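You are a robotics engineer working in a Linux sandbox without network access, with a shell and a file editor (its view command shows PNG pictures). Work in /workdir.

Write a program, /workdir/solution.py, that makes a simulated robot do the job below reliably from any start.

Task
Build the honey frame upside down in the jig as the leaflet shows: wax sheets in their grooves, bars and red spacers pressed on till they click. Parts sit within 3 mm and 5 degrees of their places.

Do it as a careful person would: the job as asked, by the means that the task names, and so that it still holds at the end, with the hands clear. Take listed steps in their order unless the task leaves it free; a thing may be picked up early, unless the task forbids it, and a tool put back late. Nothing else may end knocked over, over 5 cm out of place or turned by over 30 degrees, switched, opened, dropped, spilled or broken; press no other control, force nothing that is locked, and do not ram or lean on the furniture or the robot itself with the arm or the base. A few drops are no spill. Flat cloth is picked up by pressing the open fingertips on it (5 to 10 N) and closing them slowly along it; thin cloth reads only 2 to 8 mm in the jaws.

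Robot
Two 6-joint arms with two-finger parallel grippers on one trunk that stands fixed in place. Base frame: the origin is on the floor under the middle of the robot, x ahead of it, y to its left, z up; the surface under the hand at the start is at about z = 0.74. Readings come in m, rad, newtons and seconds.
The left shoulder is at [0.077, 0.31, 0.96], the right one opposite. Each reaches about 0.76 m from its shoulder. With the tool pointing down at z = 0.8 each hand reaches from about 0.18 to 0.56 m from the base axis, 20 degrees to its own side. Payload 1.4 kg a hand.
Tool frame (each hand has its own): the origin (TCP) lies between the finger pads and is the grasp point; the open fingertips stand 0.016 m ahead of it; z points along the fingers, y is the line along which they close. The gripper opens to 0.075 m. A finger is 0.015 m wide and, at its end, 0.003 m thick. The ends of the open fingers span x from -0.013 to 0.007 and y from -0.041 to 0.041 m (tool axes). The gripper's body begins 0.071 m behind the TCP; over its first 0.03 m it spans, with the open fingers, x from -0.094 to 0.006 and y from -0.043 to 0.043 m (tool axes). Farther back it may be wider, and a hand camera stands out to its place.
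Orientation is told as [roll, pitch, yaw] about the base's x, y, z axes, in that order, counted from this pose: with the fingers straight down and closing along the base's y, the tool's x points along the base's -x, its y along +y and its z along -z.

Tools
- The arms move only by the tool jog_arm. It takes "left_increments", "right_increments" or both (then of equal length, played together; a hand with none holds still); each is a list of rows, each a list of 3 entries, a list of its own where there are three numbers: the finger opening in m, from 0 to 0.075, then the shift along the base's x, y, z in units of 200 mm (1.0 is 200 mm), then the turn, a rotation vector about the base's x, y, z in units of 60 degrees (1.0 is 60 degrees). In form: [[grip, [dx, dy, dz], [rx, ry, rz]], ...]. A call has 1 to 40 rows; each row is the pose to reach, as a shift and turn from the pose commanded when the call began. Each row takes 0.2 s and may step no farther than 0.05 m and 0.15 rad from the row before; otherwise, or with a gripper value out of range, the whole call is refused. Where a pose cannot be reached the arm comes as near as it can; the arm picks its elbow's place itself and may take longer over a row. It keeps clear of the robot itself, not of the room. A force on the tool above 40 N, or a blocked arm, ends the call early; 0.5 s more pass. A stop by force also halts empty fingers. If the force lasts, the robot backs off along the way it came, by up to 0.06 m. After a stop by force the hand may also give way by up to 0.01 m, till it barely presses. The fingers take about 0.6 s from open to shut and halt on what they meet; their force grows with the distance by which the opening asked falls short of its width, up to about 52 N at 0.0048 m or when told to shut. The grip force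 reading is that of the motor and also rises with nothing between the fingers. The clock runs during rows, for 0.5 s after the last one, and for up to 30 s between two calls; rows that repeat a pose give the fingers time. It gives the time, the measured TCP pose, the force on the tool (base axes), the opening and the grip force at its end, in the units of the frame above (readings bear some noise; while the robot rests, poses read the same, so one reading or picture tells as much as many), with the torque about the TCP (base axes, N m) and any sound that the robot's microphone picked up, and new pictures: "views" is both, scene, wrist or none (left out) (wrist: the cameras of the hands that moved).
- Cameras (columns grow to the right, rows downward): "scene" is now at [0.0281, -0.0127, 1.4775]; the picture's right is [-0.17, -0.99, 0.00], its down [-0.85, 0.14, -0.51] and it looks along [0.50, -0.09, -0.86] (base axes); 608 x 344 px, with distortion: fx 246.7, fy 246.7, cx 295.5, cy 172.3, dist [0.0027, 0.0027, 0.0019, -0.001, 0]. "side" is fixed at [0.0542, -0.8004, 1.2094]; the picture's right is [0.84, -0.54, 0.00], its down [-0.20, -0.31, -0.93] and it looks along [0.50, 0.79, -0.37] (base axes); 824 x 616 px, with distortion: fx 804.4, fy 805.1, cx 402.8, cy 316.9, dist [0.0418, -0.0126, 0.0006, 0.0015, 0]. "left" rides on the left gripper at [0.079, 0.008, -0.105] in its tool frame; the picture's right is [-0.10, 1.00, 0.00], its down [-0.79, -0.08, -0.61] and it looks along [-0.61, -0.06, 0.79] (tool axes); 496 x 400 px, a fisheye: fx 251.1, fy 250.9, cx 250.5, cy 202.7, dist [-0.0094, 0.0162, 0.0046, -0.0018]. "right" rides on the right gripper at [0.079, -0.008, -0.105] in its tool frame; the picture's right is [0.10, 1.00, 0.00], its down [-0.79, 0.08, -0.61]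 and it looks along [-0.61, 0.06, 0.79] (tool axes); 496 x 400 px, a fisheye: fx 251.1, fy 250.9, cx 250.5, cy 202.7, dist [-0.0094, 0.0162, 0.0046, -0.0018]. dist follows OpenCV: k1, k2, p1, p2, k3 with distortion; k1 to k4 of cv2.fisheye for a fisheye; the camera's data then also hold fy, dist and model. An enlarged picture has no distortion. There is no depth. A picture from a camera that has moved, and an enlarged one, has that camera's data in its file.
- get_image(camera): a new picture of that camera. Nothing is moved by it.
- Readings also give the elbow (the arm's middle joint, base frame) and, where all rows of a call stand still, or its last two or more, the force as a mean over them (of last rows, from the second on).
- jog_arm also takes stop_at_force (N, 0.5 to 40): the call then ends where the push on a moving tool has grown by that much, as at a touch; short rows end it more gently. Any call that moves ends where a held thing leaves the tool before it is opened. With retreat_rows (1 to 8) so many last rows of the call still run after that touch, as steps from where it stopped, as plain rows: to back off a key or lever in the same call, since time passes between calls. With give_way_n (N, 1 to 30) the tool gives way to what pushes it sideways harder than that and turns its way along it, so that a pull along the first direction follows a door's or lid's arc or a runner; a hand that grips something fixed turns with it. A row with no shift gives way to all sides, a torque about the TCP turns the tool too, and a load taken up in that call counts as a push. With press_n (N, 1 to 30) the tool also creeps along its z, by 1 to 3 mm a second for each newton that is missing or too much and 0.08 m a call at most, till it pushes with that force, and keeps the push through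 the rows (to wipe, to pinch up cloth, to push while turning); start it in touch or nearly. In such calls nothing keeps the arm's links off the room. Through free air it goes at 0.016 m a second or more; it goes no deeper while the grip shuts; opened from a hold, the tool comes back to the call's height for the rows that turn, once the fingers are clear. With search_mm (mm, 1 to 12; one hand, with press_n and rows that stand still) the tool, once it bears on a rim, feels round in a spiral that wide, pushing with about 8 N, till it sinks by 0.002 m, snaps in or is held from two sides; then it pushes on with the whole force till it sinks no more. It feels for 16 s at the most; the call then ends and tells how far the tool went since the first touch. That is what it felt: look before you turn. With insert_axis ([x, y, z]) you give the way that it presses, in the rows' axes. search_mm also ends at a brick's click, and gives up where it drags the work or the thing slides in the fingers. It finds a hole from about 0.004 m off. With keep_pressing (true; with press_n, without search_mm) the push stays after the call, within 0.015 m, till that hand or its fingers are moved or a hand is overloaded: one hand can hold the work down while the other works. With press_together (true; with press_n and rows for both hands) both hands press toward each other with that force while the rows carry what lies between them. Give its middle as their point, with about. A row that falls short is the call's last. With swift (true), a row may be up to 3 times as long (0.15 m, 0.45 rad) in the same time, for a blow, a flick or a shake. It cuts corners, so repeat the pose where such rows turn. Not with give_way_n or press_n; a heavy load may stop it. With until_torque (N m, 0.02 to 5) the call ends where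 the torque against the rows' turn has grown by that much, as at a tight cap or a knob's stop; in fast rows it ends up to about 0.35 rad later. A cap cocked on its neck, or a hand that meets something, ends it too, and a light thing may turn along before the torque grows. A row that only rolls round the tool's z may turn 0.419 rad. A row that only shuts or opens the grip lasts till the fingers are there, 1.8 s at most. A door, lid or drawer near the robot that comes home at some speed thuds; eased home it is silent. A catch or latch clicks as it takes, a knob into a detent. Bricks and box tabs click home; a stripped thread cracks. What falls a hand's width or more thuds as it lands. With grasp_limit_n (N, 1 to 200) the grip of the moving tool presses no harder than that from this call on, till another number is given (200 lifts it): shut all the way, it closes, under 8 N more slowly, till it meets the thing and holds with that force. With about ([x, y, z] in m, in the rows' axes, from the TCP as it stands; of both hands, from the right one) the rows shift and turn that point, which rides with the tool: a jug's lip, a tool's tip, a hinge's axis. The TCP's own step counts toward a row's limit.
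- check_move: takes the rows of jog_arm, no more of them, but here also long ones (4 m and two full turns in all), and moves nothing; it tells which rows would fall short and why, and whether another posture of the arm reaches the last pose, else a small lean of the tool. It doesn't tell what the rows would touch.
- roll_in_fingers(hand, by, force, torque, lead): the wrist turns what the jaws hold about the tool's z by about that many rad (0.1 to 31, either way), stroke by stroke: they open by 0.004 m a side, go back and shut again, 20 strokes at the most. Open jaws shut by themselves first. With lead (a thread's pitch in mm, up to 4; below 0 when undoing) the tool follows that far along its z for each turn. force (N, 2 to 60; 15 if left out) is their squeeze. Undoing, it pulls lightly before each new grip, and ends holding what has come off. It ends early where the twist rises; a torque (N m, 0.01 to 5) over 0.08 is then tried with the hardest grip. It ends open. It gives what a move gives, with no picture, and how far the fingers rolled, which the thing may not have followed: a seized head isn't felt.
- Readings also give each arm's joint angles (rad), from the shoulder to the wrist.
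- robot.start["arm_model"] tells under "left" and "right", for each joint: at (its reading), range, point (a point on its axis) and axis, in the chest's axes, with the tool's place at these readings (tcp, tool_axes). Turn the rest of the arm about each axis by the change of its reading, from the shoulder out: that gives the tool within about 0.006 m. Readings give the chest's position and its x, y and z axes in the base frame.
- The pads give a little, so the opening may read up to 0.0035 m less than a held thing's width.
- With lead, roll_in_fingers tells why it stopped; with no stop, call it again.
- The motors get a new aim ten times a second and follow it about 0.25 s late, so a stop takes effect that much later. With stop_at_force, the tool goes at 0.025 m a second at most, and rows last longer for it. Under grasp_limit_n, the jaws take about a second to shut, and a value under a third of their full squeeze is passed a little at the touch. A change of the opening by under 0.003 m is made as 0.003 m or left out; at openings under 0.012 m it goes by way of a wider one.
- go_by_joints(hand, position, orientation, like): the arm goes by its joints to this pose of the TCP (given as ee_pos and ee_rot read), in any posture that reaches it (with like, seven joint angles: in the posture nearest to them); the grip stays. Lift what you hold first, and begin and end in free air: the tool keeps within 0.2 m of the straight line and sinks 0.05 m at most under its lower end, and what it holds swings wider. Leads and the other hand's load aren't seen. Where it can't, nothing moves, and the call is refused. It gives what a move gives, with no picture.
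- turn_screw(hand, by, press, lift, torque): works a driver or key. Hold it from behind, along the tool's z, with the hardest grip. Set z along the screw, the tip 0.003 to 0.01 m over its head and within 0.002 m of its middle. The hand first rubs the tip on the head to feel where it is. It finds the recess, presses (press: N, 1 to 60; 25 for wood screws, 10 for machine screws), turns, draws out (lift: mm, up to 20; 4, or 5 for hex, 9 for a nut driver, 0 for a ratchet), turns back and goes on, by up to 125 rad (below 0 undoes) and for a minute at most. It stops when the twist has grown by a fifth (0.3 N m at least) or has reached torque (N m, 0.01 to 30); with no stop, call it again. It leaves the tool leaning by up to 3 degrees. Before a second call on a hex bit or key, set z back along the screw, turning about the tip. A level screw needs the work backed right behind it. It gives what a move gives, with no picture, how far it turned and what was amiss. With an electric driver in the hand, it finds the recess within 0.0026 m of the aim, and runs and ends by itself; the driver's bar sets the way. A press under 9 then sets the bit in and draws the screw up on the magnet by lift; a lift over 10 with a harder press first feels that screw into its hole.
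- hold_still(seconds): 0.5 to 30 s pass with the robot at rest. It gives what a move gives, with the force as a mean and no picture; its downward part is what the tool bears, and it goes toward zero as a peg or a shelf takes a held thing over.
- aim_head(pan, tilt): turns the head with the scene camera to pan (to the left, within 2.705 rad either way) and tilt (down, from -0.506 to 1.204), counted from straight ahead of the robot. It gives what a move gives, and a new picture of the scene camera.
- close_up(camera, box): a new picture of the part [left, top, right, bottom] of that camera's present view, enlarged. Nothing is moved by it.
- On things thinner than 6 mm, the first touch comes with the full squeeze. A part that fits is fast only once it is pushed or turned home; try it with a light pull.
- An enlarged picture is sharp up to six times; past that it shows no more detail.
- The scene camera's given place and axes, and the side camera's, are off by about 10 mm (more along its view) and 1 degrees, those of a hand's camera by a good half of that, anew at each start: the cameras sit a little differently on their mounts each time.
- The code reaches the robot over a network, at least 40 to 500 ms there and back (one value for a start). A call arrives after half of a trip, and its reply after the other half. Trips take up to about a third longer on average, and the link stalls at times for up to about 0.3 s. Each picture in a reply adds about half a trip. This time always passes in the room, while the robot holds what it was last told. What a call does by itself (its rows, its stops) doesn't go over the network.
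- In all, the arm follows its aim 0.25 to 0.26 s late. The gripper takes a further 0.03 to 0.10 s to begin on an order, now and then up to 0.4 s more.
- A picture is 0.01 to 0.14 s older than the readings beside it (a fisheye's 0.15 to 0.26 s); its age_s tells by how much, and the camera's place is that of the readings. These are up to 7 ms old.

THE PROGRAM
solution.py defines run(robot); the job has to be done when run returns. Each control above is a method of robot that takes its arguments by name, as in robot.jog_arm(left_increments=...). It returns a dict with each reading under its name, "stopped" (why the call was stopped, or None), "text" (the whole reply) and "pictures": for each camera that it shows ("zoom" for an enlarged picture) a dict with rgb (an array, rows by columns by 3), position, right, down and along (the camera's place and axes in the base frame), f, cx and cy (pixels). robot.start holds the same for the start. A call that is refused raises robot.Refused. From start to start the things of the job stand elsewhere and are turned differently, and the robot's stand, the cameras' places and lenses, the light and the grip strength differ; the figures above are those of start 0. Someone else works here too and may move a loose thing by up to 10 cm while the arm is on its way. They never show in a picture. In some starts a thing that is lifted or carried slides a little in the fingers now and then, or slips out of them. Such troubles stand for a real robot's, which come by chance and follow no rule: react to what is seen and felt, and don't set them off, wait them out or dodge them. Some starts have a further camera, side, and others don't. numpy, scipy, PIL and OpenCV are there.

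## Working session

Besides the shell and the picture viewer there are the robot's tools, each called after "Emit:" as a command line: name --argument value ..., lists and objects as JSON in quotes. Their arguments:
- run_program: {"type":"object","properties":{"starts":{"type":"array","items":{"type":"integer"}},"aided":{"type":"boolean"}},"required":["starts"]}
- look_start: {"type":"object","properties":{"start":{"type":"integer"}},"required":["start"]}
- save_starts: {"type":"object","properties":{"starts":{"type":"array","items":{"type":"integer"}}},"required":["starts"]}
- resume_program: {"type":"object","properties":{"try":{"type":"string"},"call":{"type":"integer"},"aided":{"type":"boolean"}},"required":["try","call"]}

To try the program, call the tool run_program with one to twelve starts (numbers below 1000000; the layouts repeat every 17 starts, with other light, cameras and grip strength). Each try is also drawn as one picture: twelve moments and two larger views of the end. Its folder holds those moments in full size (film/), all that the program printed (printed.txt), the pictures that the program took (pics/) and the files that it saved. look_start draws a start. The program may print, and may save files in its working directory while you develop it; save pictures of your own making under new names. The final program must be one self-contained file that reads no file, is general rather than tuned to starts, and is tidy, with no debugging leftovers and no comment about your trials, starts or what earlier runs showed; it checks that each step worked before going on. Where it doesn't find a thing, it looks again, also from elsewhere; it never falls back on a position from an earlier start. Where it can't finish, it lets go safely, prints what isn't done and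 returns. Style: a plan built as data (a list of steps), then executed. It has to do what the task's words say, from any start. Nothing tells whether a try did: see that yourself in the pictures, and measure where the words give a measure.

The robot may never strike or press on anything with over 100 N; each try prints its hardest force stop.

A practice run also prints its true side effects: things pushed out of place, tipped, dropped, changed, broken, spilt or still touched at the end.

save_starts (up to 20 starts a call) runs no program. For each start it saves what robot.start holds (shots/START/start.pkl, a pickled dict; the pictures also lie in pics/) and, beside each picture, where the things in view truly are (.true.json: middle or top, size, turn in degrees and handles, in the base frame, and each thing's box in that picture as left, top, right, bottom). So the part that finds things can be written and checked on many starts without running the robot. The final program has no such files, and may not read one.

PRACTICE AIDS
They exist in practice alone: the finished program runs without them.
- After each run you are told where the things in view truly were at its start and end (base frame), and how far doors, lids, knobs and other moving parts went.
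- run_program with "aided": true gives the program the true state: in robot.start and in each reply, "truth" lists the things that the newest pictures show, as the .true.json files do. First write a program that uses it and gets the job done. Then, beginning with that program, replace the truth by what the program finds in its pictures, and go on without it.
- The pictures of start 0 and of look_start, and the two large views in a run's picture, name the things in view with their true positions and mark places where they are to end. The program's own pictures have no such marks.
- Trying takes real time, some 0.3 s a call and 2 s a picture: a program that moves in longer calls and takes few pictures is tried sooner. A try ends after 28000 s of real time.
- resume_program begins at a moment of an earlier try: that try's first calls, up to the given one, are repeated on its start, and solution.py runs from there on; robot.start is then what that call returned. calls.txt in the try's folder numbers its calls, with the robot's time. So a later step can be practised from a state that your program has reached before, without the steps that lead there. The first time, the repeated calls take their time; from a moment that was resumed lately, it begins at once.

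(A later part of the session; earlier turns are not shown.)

View /tmp/o.png

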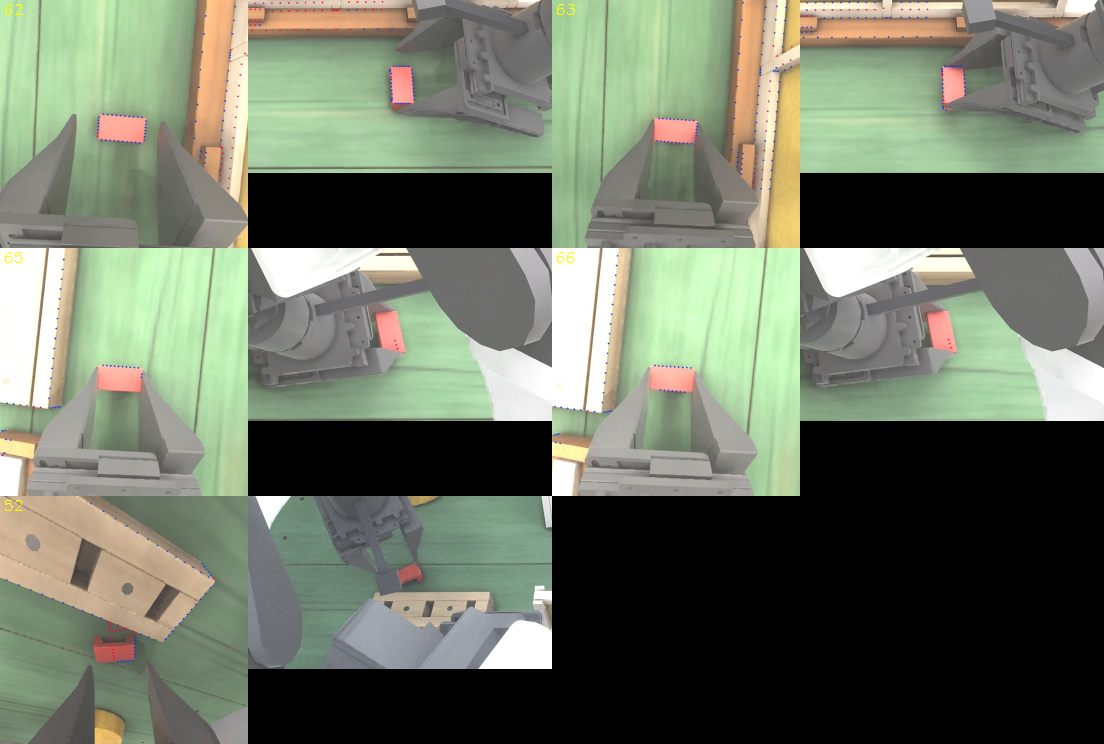

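```bash
cd /workdir; ls; wc -l src/*.py dev/*.py; cat solution.py; nproc; free -g
```

```text
dev
log.txt
pics
runs
shots
solution.py
src
start0
tools
    70 src/a_head.py
   155 src/b_shapes.py
   316 src/c_vision.py
    53 src/d_kin.py
    67 src/e_room.py
   257 src/f_arm.py
    64 src/g_find.py
   269 src/h_cell.py
   205 src/i_hold.py
   168 src/j_work.py
   142 src/k_plan.py
    23 dev/an_fr.py
    11 dev/an_steps.py
    16 dev/an_tint.py
    45 dev/ex.py
    52 dev/fing.py
   105 dev/hooks.py
    36 dev/kin.py
    28 dev/lib.py
    75 dev/meas.py
    47 dev/plan0.py
    19 dev/rec.py
    23 dev/shape0.py
    38 dev/study.py
    30 dev/study2.py
    40 dev/try1.py
  2354 total
exec(open('/workdir/dev/lib.py').read()); exec(open('/workdir/dev/hooks.py').read())
SETBACKS=4
2
               total        used        free      shared  buff/cache   available
Mem:               3           0           3           0           0           3
Swap:              0           0           0
```

```bash
cd /workdir; cat src/a_head.py src/b_shapes.py src/c_vision.py
```

```text
"""Builds a divided honey frame upside down in its jig."""
import contextlib
import itertools
from dataclasses import dataclass, field

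import cv2
import numpy as np
from scipy.sparse.csgraph import dijkstra
from scipy.spatial import ConvexHull
from scipy.spatial.distance import cdist
from scipy.spatial.transform import Rotation

MM = 1e-3
DEG = np.pi / 180
X, Y, Z = np.eye(3)
TABLE_Z = 0.74
DICE = np.random.default_rng(0)


# ---------------------------------------------------------------- poses

def vec(*values):
    return np.array(values, float)


def unit(v):
    return v / np.maximum(np.linalg.norm(v, axis=-1, keepdims=True), 1e-12)


def turn(rotvec):
    return cv2.Rodrigues(np.asarray(rotvec, float))[0]


def turn_of(R):
    return Rotation.from_matrix(R).as_rotvec()


def pose(p=(0, 0, 0), R=None):
    T = np.eye(4)
    T[:3, 3] = p
    if R is not None:
        T[:3, :3] = R
    return T


def inverse(T):
    return pose(-T[:3, :3].T @ T[:3, 3], T[:3, :3].T)


def apply(T, points):
    return np.asarray(points, float) @ T[:3, :3].T + T[:3, 3]


def shifted(T, shift):
    return pose(shift) @ T


def screw(twist, pivot):
    """The motion that turns by twist[3:] about pivot and shifts by twist[:3]."""
    R = turn(twist[3:])
    return pose(pivot - R @ pivot + twist[:3], R)


def gap(A, B):
    """The shift and turn that lead from pose A to pose B."""
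    return np.r_[B[:3, 3] - A[:3, 3], turn_of(B[:3, :3] @ A[:3, :3].T)]


def between(A, B, part):
    return screw(gap(A, B) * part, A[:3, 3]) @ A


# ---------------------------------------------------------------- shapes (mm)

# How a level face of each material looks beside the table: brightness, red over green, green over blue (see tint).
LOOKS = {"table": (0, 0, 0), "jig": (0.19, 0.82, 0.09), "wood": (0.66, 0.37, -0.15), "rack": (0.2, 0.55, -0.03),
         "wax": (0.6, 0.59, 0.39), "red": (0.1, 1.5, -0.15), "finger": (-0.25, 0.33, -0.2),
         "unknown": (np.nan,) * 3, "mask": (np.nan,) * 3}
BOTH = (-1, 1)


class Piece:
    """A convex solid."""

    def __init__(self, points, material, edges=None):
        self.points, self.material = np.array(points, float) * MM, material
        self.middle = self.points.mean(0)
        self.radius = np.linalg.norm(self.points - self.middle, axis=1).max()
        hull = ConvexHull(self.points)
        self.planes = hull.equations[np.unique(hull.equations.round(6) + 0.0, axis=0, return_index=True)[1]]
        self.edges = edges or sorted({tuple(sorted(np.delete(corners, k)))
                                      for i, corners in enumerate(hull.simplices) for k, j in enumerate(hull.neighbors[i])
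                                      if hull.equations[i, :3] @ hull.equations[j, :3] < 0.98})


class Body:
    """Pieces that move as one."""

    def __init__(self, name, pieces, T=None, compact=True):
        self.name, self.pieces = name, pieces
        self.T = np.eye(4) if T is None else T
        self.ends = np.array([p.points[list(e)] for p in pieces for e in p.edges])
        corners = np.vstack([p.points for p in pieces])
        self.bounds = corners.min(0), corners.max(0)
        self.boxes = [self.bounds] if compact else [(p.points.min(0), p.points.max(0)) for p in pieces]


def box(xs, ys, zs, material):
    return Piece(list(itertools.product(xs, ys, zs)), material)


def along_y(profile, ys, material):
    return Piece([(x, y, z) for x, z in profile for y in ys], material)


def along_x(profile, xs, material):
    return Piece([(x, y, z) for y, z in profile for x in xs], material)


def finger(side):
    """One finger in the tool's frame with the jaws shut."""
    sections = [[(front, side * inner, z), (back, side * inner, z), (front, side * outer, z), (back, side * outer, z)]
                for z, back, front, inner, outer in FINGER_SECTIONS]
    lengthwise, tip = [(0, 4), (1, 5), (2, 6), (3, 7)], [(0, 1), (0, 2), (1, 3), (2, 3)]
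    return [Piece(a + b, "finger", lengthwise + tip * (a is sections[0])) for a, b in zip(sections, sections[1:])]


FINGER_SECTIONS = np.array([(16, -4.1, 7, 0, 2.8), (0, -18.5, 7, 0.1, 5.6), (-11, -28.9, 7, 0.9, 7.6),
                            (-47, -62, 7, 3.2, 22.9), (-62, -80, 7, 4, 25)])
FINGERS = {side: finger(side) for side in BOTH}
PALM = [box((-94, 8), (-55, 55), (-90, -56), "mask"), box((-84, -8), (-36, 36), (-205, -90), "mask")]
LENS = [box((-14, 80), (-12, 12), (-128, -113), "mask"), box((68, 106), (-22, 22), (-135, -97), "mask")]

BENCH = ([box((-32, 32), (-232, 232), (0, 20), "jig")]
         + [along_y([(s * 11.4, 20), (s * 26.1, 20), (s * 26.1, 29.4), (s * 14.5, 29.4), (s * 11.4, 25)],
                    (t * 70, t * 120), "jig") for s in BOTH for t in BOTH]
         + [along_x([(t * 216.5, 20), (t * 232, 20), (t * 232, 29.4), (t * 219.6, 29.4), (t * 216.5, 25)],
                    (-22, 22), "jig") for t in BOTH]
         + [box((50, 100), (265, 405), (0, 29.8), "rack"), box((-30, 60), (-445, -265), (0, 28), "rack")]
         + [box((124, 156), (t * 90.5, t * 110), (0, 10), "rack") for t in BOTH]
         + [box((136, 144), (-90.5, 90.5), (0, 4), "rack")])
TOP_BAR = ([box((-6.2, 6.2), (-178.6, 178.6), (0, 12), "wood")]
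           + [box((-11, 11), (t * 178.6, t * 216), (0, 9.9), "wood") for t in BOTH]
           + [along_y([(s * 1.7, 0), (s * 11, 0), (s * 11, 16), (s * 3.3, 16), (s * 1.7, 13.8)],
                      (t * 4.8, t * 168.9), "wood") for s in BOTH for t in BOTH])
SIDE_BAR = ([box((-1.7, 1.7), (-1.5, 1.5), (12, 130), "wood")]
            + [along_y([(s * 8, 0), (s * 11, 0), (s * 11, 140), (s * 7, 140), (s * 5.1, 137.3), (s * 6.4, 3)],
                       (-4.5, 4.5), "wood") for s in BOTH]
            + [along_y([(s * 1.7, 12), (s * 8, 12), (s * 8, 130), (s * 5.1, 130), (s * 1.7, 122)],
                       (-4.5, 4.5), "wood") for s in BOTH])
SHEET = [along_x([(s * y, z) for s in BOTH for y, z in ((82.5, 0), (84.5, 2), (84.5, 114), (82.5, 116))],
                 (-1.1, 1.1), "wax")]
BOTTOM_BAR = [box((-4.85, 4.85), (-178, 178), (0, 9.8), "wood")]
SPACER = ([box((-18.5, 18.5), (-10, 10), (10, 14.8), "red")]
          + [along_y([(s * 13, 0), (s * 18.5, 0), (s * 18.5, 10), (s * 11.3, 10), (s * 11.3, 2.7)], (-10, 10), "red")
             for s in BOTH])


def place(x, y, z):
    return pose(vec(x, y, z) * MM)


@dataclass(eq=False)
class Kind:
    """What parts of one kind have in common. Lengths are in mm, in the part's own frame."""
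    name: str
    pieces: list
    holds: list        # where the pads may lie, the axis along which they close, and the width there
    entry: float       # how far above its seat it begins to go in
    play: float        # how well it has to be lined up for that
    presses: list = field(default_factory=list)    # where it is pushed home

    def loose(self, mm):
        """The doubt about a part of this kind that lies about, give or take some mm."""
        if self is RED:
            return doubt((mm, mm, 0), (0, 0, min(3 * mm, 20)))
        if self is BOTTOM:
            return doubt((mm, 2 * mm, 3), (1, 0.5, 0.3 * mm))
        return doubt((mm, 2 * mm, 0.3), (0.1, 0.3, 0.3 * mm))


def both_ways(*values):
    return [sign * value for value in values for sign in BOTH]


TOP = Kind("top bar", TOP_BAR, [((0, y, 8), X, 22) for y in both_ways(25, 40, 50, 140, 150)], 10, 1.8)
SIDE = Kind("side bar", SIDE_BAR, [((0, 0, z), axis, width) for z in (60, 80, 100, 115, 126)
                                   for axis, width in ((X, 22), (Y, 9))], 16, 1.2, [(0, 0, 0)])
WAX = Kind("wax sheet", SHEET, [((0, y, z), X, 2.2) for y in range(-60, 61, 15) for z in (88, 100)], 128, 1.8)
BOTTOM = Kind("bottom bar", BOTTOM_BAR, [((0, y, z), X, 9.7) for y in both_ways(20, 40, 60, 85, 110, 135, 154)
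                                         for z in (4, 7.5)], 10, 1.3, [(0, y, 0) for y in (0, -173, 173)])
RED = Kind("spacer", SPACER, [((0, 0, 9), X, 37), ((0, 0, 12.5), X, 37), ((0, 0, 9), Y, 20)], 10, 1.2, [(0, 0, 10)])
TWINS = [np.eye(4), pose(R=turn(Z * np.pi))]    # every part looks the same after half a turn


class Part(Body):
    def __init__(self, kind, T):
        super().__init__(kind.name, kind.pieces, T)
        self.kind = kind
        self.centre = sum(self.bounds) / 2
        self.radius = np.linalg.norm(self.bounds[1] - self.centre)
        self.seated = self.clicked = False
        low, high = self.bounds
        steps = [np.linspace(a, b, int((b - a) / 0.012) + 2) for a, b in zip(low, high)]
        self.rim = np.array([p for k in range(3) for p in itertools.product(
            *[steps[i] if i == k else (low[i], high[i]) for i in range(3)])])
        self.feet = np.array(list(itertools.product((low[0], high[0]), (low[1], high[1]), (low[2],))))

    def balls(self, T):
        return np.c_[apply(T, self.rim), np.zeros(len(self.rim))]

    def middle(self):
        return apply(self.T, self.centre)

    def nearest_twin(self, T):
        """Of the poses that look like T, the one turned most like the part is now."""
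        return max((T @ twin for twin in TWINS), key=lambda U: np.trace(U[:3, :3].T @ self.T[:3, :3]))

    def off(self, T):
        """How far its middle is from where it would be at pose T, and by what angle it is turned from there."""
        T = self.nearest_twin(T)
        return np.linalg.norm(self.middle() - apply(T, self.centre)), np.linalg.norm(gap(self.T, T)[3:])


RACKED = ([(SIDE, place(75, y, 6)) for y in (285, 335, 385)] + [(WAX, place(x, -355, 6)) for x in (-15, 45)])


# ---------------------------------------------------------------- seeing

class View:
    """One picture with the pose of its camera."""

    def __init__(self, picture, T=None):
        self.rgb = np.asarray(picture["rgb"])[..., :3]
        self.smooth = cv2.GaussianBlur(self.rgb.astype(np.float32), (0, 0), 0.8)
        self.size = vec(self.rgb.shape[1], self.rgb.shape[0])
        self.f = vec(picture["f"], picture.get("fy", picture["f"]))
        self.centre = vec(picture["cx"], picture["cy"]) - 0.5
        self.fisheye = picture.get("model") == "fisheye"
        self.dist = np.r_[np.asarray(picture.get("dist", ()), float), np.zeros(5)][:5]
        axes = np.array([picture[k] for k in ("right", "down", "along")], float).T
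        self.told = pose(picture["position"], Rotation.from_matrix(axes).as_matrix())
        self.T = self.told.copy() if T is None else T.copy()

    def project(self, points):
        """Pixels of points in space, and whether each lies in the picture."""
        p = (np.atleast_2d(points) - self.T[:3, 3]) @ self.T[:3, :3]
        k = self.dist
        if self.fisheye:
            r = np.maximum(np.hypot(p[:, 0], p[:, 1]), 1e-9)
            angle = np.arctan2(r, p[:, 2])
            a = np.minimum(angle, 1.3) ** 2
            q = p[:, :2] * (angle * (1 + a * (k[0] + a * (k[1] + a * (k[2] + a * k[3])))) / r)[:, None]
            ok = angle < 1.0
        else:
            q = p[:, :2] / np.maximum(p[:, 2:], 1e-3)
            ok = (p[:, 2] > 1e-3) & (np.abs(q).max(1) < 2.5)
            x, y = np.clip(q, -3, 3).T
            a = x * x + y * y
            q = q * (1 + a * (k[0] + a * (k[1] + a * k[4])))[:, None] + np.c_[
                2 * k[2] * x * y + k[3] * (a + 2 * x * x), k[2] * (a + 2 * y * y) + 2 * k[3] * x * y]
        uv = q * self.f + self.centre
        return uv, ok & (uv > 3).all(1) & (uv < self.size - 4).all(1)

    def rays(self, uv):
        """Directions in space of pixels."""
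        q = ((np.atleast_2d(uv) - self.centre) / self.f).reshape(-1, 1, 2)
        if self.fisheye:
            q = cv2.fisheye.undistortPoints(q, np.eye(3), self.dist[:4])
        elif self.dist.any():
            q = cv2.undistortPoints(q, np.eye(3), self.dist)
        return unit(np.c_[q.reshape(-1, 2), np.ones(len(q))]) @ self.T[:3, :3].T

    def on_level(self, uv, z):
        """Where the rays of pixels meet the level plane at height z."""
        d = self.rays(uv)
        return self.T[:3, 3] + d * ((z - self.T[2, 3]) / np.minimum(d[:, 2], -1e-3))[:, None]

    def colours(self, uv):
        flat = uv.reshape(len(uv), -1, 2).astype(np.float32)
        found = cv2.remap(self.smooth, flat, None, cv2.INTER_LINEAR, borderMode=cv2.BORDER_REPLICATE)
        return found.reshape(*uv.shape[:-1], 3)


def tint(rgb):
    """Log brightness and two log colour ratios; their steps do not depend on the light."""
    r, g, b = np.moveaxis(np.log(np.asarray(rgb, np.float32) + 4), -1, 0)
    return np.stack([(r + g + b) / 3, 1.8 * (r - g), 1.2 * (g - b)], -1)


MATERIALS, TINTS = list(LOOKS), np.array(list(LOOKS.values()))
UNKNOWN, MASK = MATERIALS.index("unknown"), MATERIALS.index("mask")


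def cast(origin, rays, bodies):
    """Distance, material and surface normal at the first hit of each ray."""
    far = np.where(rays[:, 2] < -1e-3, (TABLE_Z - origin[2]) / np.minimum(rays[:, 2], -1e-3), 9.0)
    ground = origin + rays * far[:, None]
    bare = (far < 9) & (ground[:, 0] > 0.2) & (ground[:, 0] < 0.70) & (np.abs(ground[:, 1]) < 0.65)
    material = np.where(bare, MATERIALS.index("table"), UNKNOWN)
    normal = np.tile(Z, (len(rays), 1))
    for body in bodies:
        R = body.T[:3, :3]
        o, local = (origin - body.T[:3, 3]) @ R, rays @ R
        for piece in body.pieces:
            towards = piece.middle - o
            near = np.flatnonzero(towards @ towards - np.maximum(local @ towards, 0) ** 2 < piece.radius ** 2)
            if not len(near):
                continue
            slope = local[near] @ piece.planes[:, :3].T
            t = -(piece.planes[:, :3] @ o + piece.planes[:, 3]) / np.where(slope == 0, 1e-12, slope)
            entries = np.where(slope < 0, t, -9)
            enter, leave = entries.max(1), np.where(slope >= 0, t, 9).min(1)
            hit = (enter < leave) & (enter > 0) & (enter < far[near])
            k = near[hit]
            far[k], material[k] = enter[hit], MATERIALS.index(piece.material)
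            normal[k] = piece.planes[entries[hit].argmax(1), :3] @ R.T
    return far, material, normal


class Edges:
    """Points on the visible edges of a body in a view, with the picture's steps across each."""

    def __init__(self, view, body, bodies, spacing=5.0):
        self.view, self.body = view, body
        eye = view.T[:3, 3]
        a, b = apply(body.T, body.ends[:, 0]), apply(body.T, body.ends[:, 1])
        span = np.linalg.norm(np.cross(b - a, unit(a + b - 2 * eye)), axis=1)
        pixels = span * view.f[0] / np.maximum(np.linalg.norm((a + b) / 2 - eye, axis=1), 0.1)
        counts = np.where(pixels < 5, 0, np.clip(np.sqrt(pixels * 30) / spacing, 1, 40)).astype(int)
        self.edge = np.repeat(np.arange(len(a)), counts)
        part = (np.arange(len(self.edge)) - np.repeat(np.cumsum(counts) - counts, counts) + 1) / (counts[self.edge] + 1)
        self.local = body.ends[self.edge, 0] + part[:, None] * np.diff(body.ends, axis=1)[self.edge, 0]
        points = apply(body.T, self.local)
        self.uv, inside = view.project(points)
        along = unit(view.project(points + unit(b - a)[self.edge] * 1e-4)[0] - self.uv)
        self.across = np.c_[-along[:, 1], along[:, 0]]
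        self.keep(inside & (points[:, 2] > TABLE_Z + 1.5 * MM) & (np.linalg.norm(points - eye, axis=1) > 0.045))
        self.expected = np.zeros((len(self.uv), 3))
        if len(self.uv):
            self.foresee(bodies)

    def keep(self, which):
        for name in ("edge", "local", "uv", "across", "expected"):
            if hasattr(self, name):
                setattr(self, name, getattr(self, name)[which])

    def foresee(self, bodies):
        """Keeps the points where two different surfaces meet and works out the step between them."""
        eye, n = self.view.T[:3, 3], len(self.uv)
        uv = np.concatenate([self.uv + k * self.across for k in (-2.2, -0.2, 0.2, 2.2)])
        far, material, normal = cast(eye, self.view.rays(uv), bodies)
        far, material, normal = far.reshape(4, n), material.reshape(4, n), normal.reshape(4, n, 3)
        distance = np.linalg.norm(apply(self.body.T, self.local) - eye, axis=1)
        seen = np.abs(far[1:3].min(0) - distance) < 1.0 * MM + distance / self.view.f[0]
        shade = TINTS[material]
        shade[..., 0] += 0.45 * (np.maximum(normal[..., 2], -0.3) - 1)
        same = material[1:] == material[:-1]
        flat = same & ((normal[1:] * normal[:-1]).sum(-1) > 0.97)
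        alone = np.where(same[1], flat[0] & flat[2], same[0] & same[2])
        self.expected = shade[2] - shade[1]
        self.keep(seen & ~flat[1] & alone & (material != MASK).all(0))

    def measure(self, reach):
        """Finds the steps within reach pixels of each point and rates how well they suit it."""
        t = np.arange(-reach - 3, reach + 4, dtype=float)
        line = self.uv[:, None] + t[None, :, None] * self.across[:, None]
        along = np.c_[self.across[:, 1], -self.across[:, 0]][:, None]
        colour = sum(self.view.colours(line + k * along) for k in (-1.5, 0, 1.5)) / 3
        steep = np.linalg.norm(colour[:, 2:] - colour[:, :-2], axis=2)
        before, here, after = steep[:, 1:-3], steep[:, 2:-2], steep[:, 3:-1]
        tints = tint(colour)
        step = tints[:, 5:-1] - tints[:, 1:-5]
        strength = np.linalg.norm(step, axis=2)
        size = np.linalg.norm(self.expected, axis=1)[:, None]
        vague = ~(size > 0.12)
        agree = (unit(step) * unit(np.nan_to_num(self.expected))[:, None]).sum(2)
        quality = np.where(vague, 0.35 * np.minimum(strength / 0.2, 1) ** 2,
                           np.clip((agree - 0.3) / 0.5, 0, 1) * np.minimum(strength / np.where(vague, 1, 0.4 * size), 1) ** 2)
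        framed = ((line > 2) & (line < self.view.size - 3)).all(2)[:, 3:-3]
        quality *= (here >= before) & (here > after) & (here > 3) & framed
        offset = t[3:-3] + 0.5 * (after - before) / np.maximum(2 * here - before - after, 1e-6)
        best = np.argsort(-quality, axis=1)[:, :3 + reach // 6]
        self.quality, self.offset = (np.take_along_axis(v, best, 1) for v in (quality, offset))
        self.worth = np.where(vague[:, 0], 0.35, 1.0)
        self.share = 1 / np.sqrt(np.maximum(np.bincount(self.edge)[self.edge] / 3, 1))

    def slide(self):
        """How far each point has moved across its edge since it was measured."""
        return ((self.view.project(apply(self.body.T, self.local))[0] - self.uv) * self.across).sum(1)

    def slopes(self, freedoms):
        """Pixels across the edge for a unit of each freedom."""
        points = apply(self.body.T, self.local)
        uv = self.view.project(points)[0]
        g = np.stack([((self.view.project(points + e * 1e-5)[0] - uv) * self.across).sum(1) for e in np.eye(3)], 1) * 1e5
        return np.hstack([((self.body in f.movers) - (self.view in f.movers))
                          * np.c_[g, np.cross(points - f.pivot, g)] @ f.basis for f in freedoms])

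    def matches(self, width):
        return self.quality * np.exp(-0.5 * ((self.slide()[:, None] - self.offset) / width) ** 2)


class Freedom:
    """A way in which views and bodies may be off together; basis holds one twist per unit of doubt."""

    def __init__(self, movers, pivot, basis):
        self.movers, self.pivot = list(movers), np.array(pivot, float)
        self.basis = np.diag(basis) if np.ndim(basis) == 1 else np.array(basis)
        self.basis = self.basis[:, self.basis.any(0)]
        self.used = np.zeros(self.basis.shape[1])
        self.spread, self.motion = self.basis @ self.basis.T, np.eye(4)

    def move(self, step):
        motion = screw(self.basis @ step, self.pivot)
        self.restore((self.used + step, motion @ self.motion, [motion @ mover.T for mover in self.movers]))

    def undo(self):
        self.restore((0 * self.used, np.eye(4), [inverse(self.motion) @ mover.T for mover in self.movers]))

    def state(self):
        return self.used, self.motion, [mover.T for mover in self.movers]

    def restore(self, state):
        self.used, self.motion, poses = state
        for mover, T in zip(self.movers, poses):
            mover.T = T


def doubt(mm, degrees):
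    return np.r_[np.broadcast_to(mm, 3) * MM, np.broadcast_to(degrees, 3) * DEG]


def turned(T, sizes):
    """A doubt that is given along the axes of T."""
    return np.kron(np.eye(2), T[:3, :3]) * sizes


def move_all(freedoms, step):
    for f, part in zip(freedoms, np.split(step, np.cumsum([len(f.used) for f in freedoms]))):
        f.move(part)


def search(groups, freedoms, reach):
    """Tries many poses at once and moves to the one at which most edges match."""
    J = np.vstack([g.slopes(freedoms) for g in groups]).astype(np.float32)
    used = np.concatenate([f.used for f in freedoms])
    weight = np.concatenate([g.share for g in groups]).astype(np.float32)
    t = np.arange(-reach - 1, reach + 2)
    rows = np.arange(len(J)) * len(t)
    centres, spread = np.zeros((1, len(used))), np.eye(len(used))
    for width in (reach / 6, reach / 9, reach / 14, reach / 22, reach / 35, 1.0):
        width = max(width, 1.0)
        table = np.vstack([(g.quality[..., None] * np.exp(-0.5 * ((t - g.offset[..., None]) / width) ** 2)).max(1)
                           for g in groups]).astype(np.float32)
        table[:, [0, -1]] = 0
        trials = centres[DICE.integers(len(centres), size=2500)] + DICE.normal(size=(2500, len(used))) @ spread
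        trials = np.vstack([centres, trials])
        at = np.clip(np.rint(trials.astype(np.float32) @ J.T).astype(np.int32) + reach + 1, 0, len(t) - 1)
        score = table.ravel()[at + rows] @ weight - 0.004 * weight.sum() * ((trials + used) ** 2).sum(1)
        centres = trials[np.argsort(-score)[:25]]
        stiffness = np.eye(len(used)) * 4 + J.T @ J / (len(J) * (0.45 * width) ** 2)
        spread = np.linalg.cholesky(np.linalg.inv(stiffness)).T
    move_all(freedoms, centres[0])


def settle(groups, freedoms, widths):
    """Least squares on the nearest suitable steps."""
    for width in widths:
        H = np.eye(sum(len(f.used) for f in freedoms))
        pull = -np.concatenate([f.used for f in freedoms])
        for g in groups:
            J, match = g.slopes(freedoms), g.matches(width)
            match = match / (match.sum(1, keepdims=True) + 0.15)
            weight = g.share * g.worth / (0.6 * width) ** 2
            H += J.T @ (J * (weight * match.sum(1))[:, None])
            pull += J.T @ (weight * (match * (g.offset - g.slide()[:, None])).sum(1))
        move_all(freedoms, np.linalg.solve(H, pull))
    cover, k = np.linalg.inv(H), 0
    for f in freedoms:
        n = len(f.used)
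        f.spread = f.basis @ cover[k:k + n, k:k + n] @ f.basis.T
        k += n


def edge_groups(views, targets, bodies, spacing=5.0):
    groups = (Edges(v, b, bodies, spacing) for v in views for b in targets)
    return [g for g in groups if len(g.uv)]


def fit(views, targets, bodies, freedoms, wide=True):
    """Moves the freedoms till the targets' edges lie on the pictures' edges; gives the matches."""
    if wide:
        groups = edge_groups(views, targets, bodies, 7.0)
        if groups:
            swing = np.concatenate([np.linalg.norm(g.slopes(freedoms), axis=1) for g in groups])
            reach = int(np.clip(2.5 * np.percentile(swing, 85), 8, 110))
            for g in groups:
                g.measure(reach)
            search(groups, freedoms, reach)
            settle(groups, freedoms, (3.0, 2.0, 1.5) if reach > 25 else (1.5,))
    for widths in ((2.2, 1.6, 1.2), (1.2, 0.9, 0.8)):
        groups = edge_groups(views, targets, bodies)
        for g in groups:
            g.measure(7)
        settle(groups, freedoms, widths)
    return groups


def best_fit(views, targets, bodies, choices, rating, good):
    """Fits with one set of freedoms after another till it rates as good; gives the best rating and its freedoms."""
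    best = -1, None, None
    for k, freedoms in enumerate(choices):
        before = [f.state() for f in freedoms]
        score = rating(fit(views, targets, bodies, freedoms))
        if score > best[0] + 0.02 * k:
            best = score, freedoms, [f.state() for f in freedoms]
        for f, state in zip(freedoms, before):
            f.restore(state)
        if best[0] > good:
            break
    for f, state in zip(*best[1:]):
        f.restore(state)
    return best[:2]


def matched(groups):
    """The share of the foreseen edge points that were found."""
    return sum(g.matches(1.2).max(1).sum() for g in groups) / (sum(g.worth.sum() for g in groups) + 4)


def agreement(groups, body):
    """How well a body was found; the way in which it might most easily lie shifted counts most."""
    groups = [g for g in groups if g.body is body]
    if not groups:
        return 0.0
    found, worth = np.concatenate([g.matches(1.2).max(1) for g in groups]), np.concatenate([g.worth for g in groups])
    shifts = [Freedom([body], body.T[:3, 3], turned(body.T, doubt(1, 0)))]
    facing = unit(np.vstack([g.slopes(shifts) for g in groups])) ** 2
    overall = matched(groups)
    return min(overall, ((found @ facing + 3 * overall) / (worth @ facing + 3)).min())
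```

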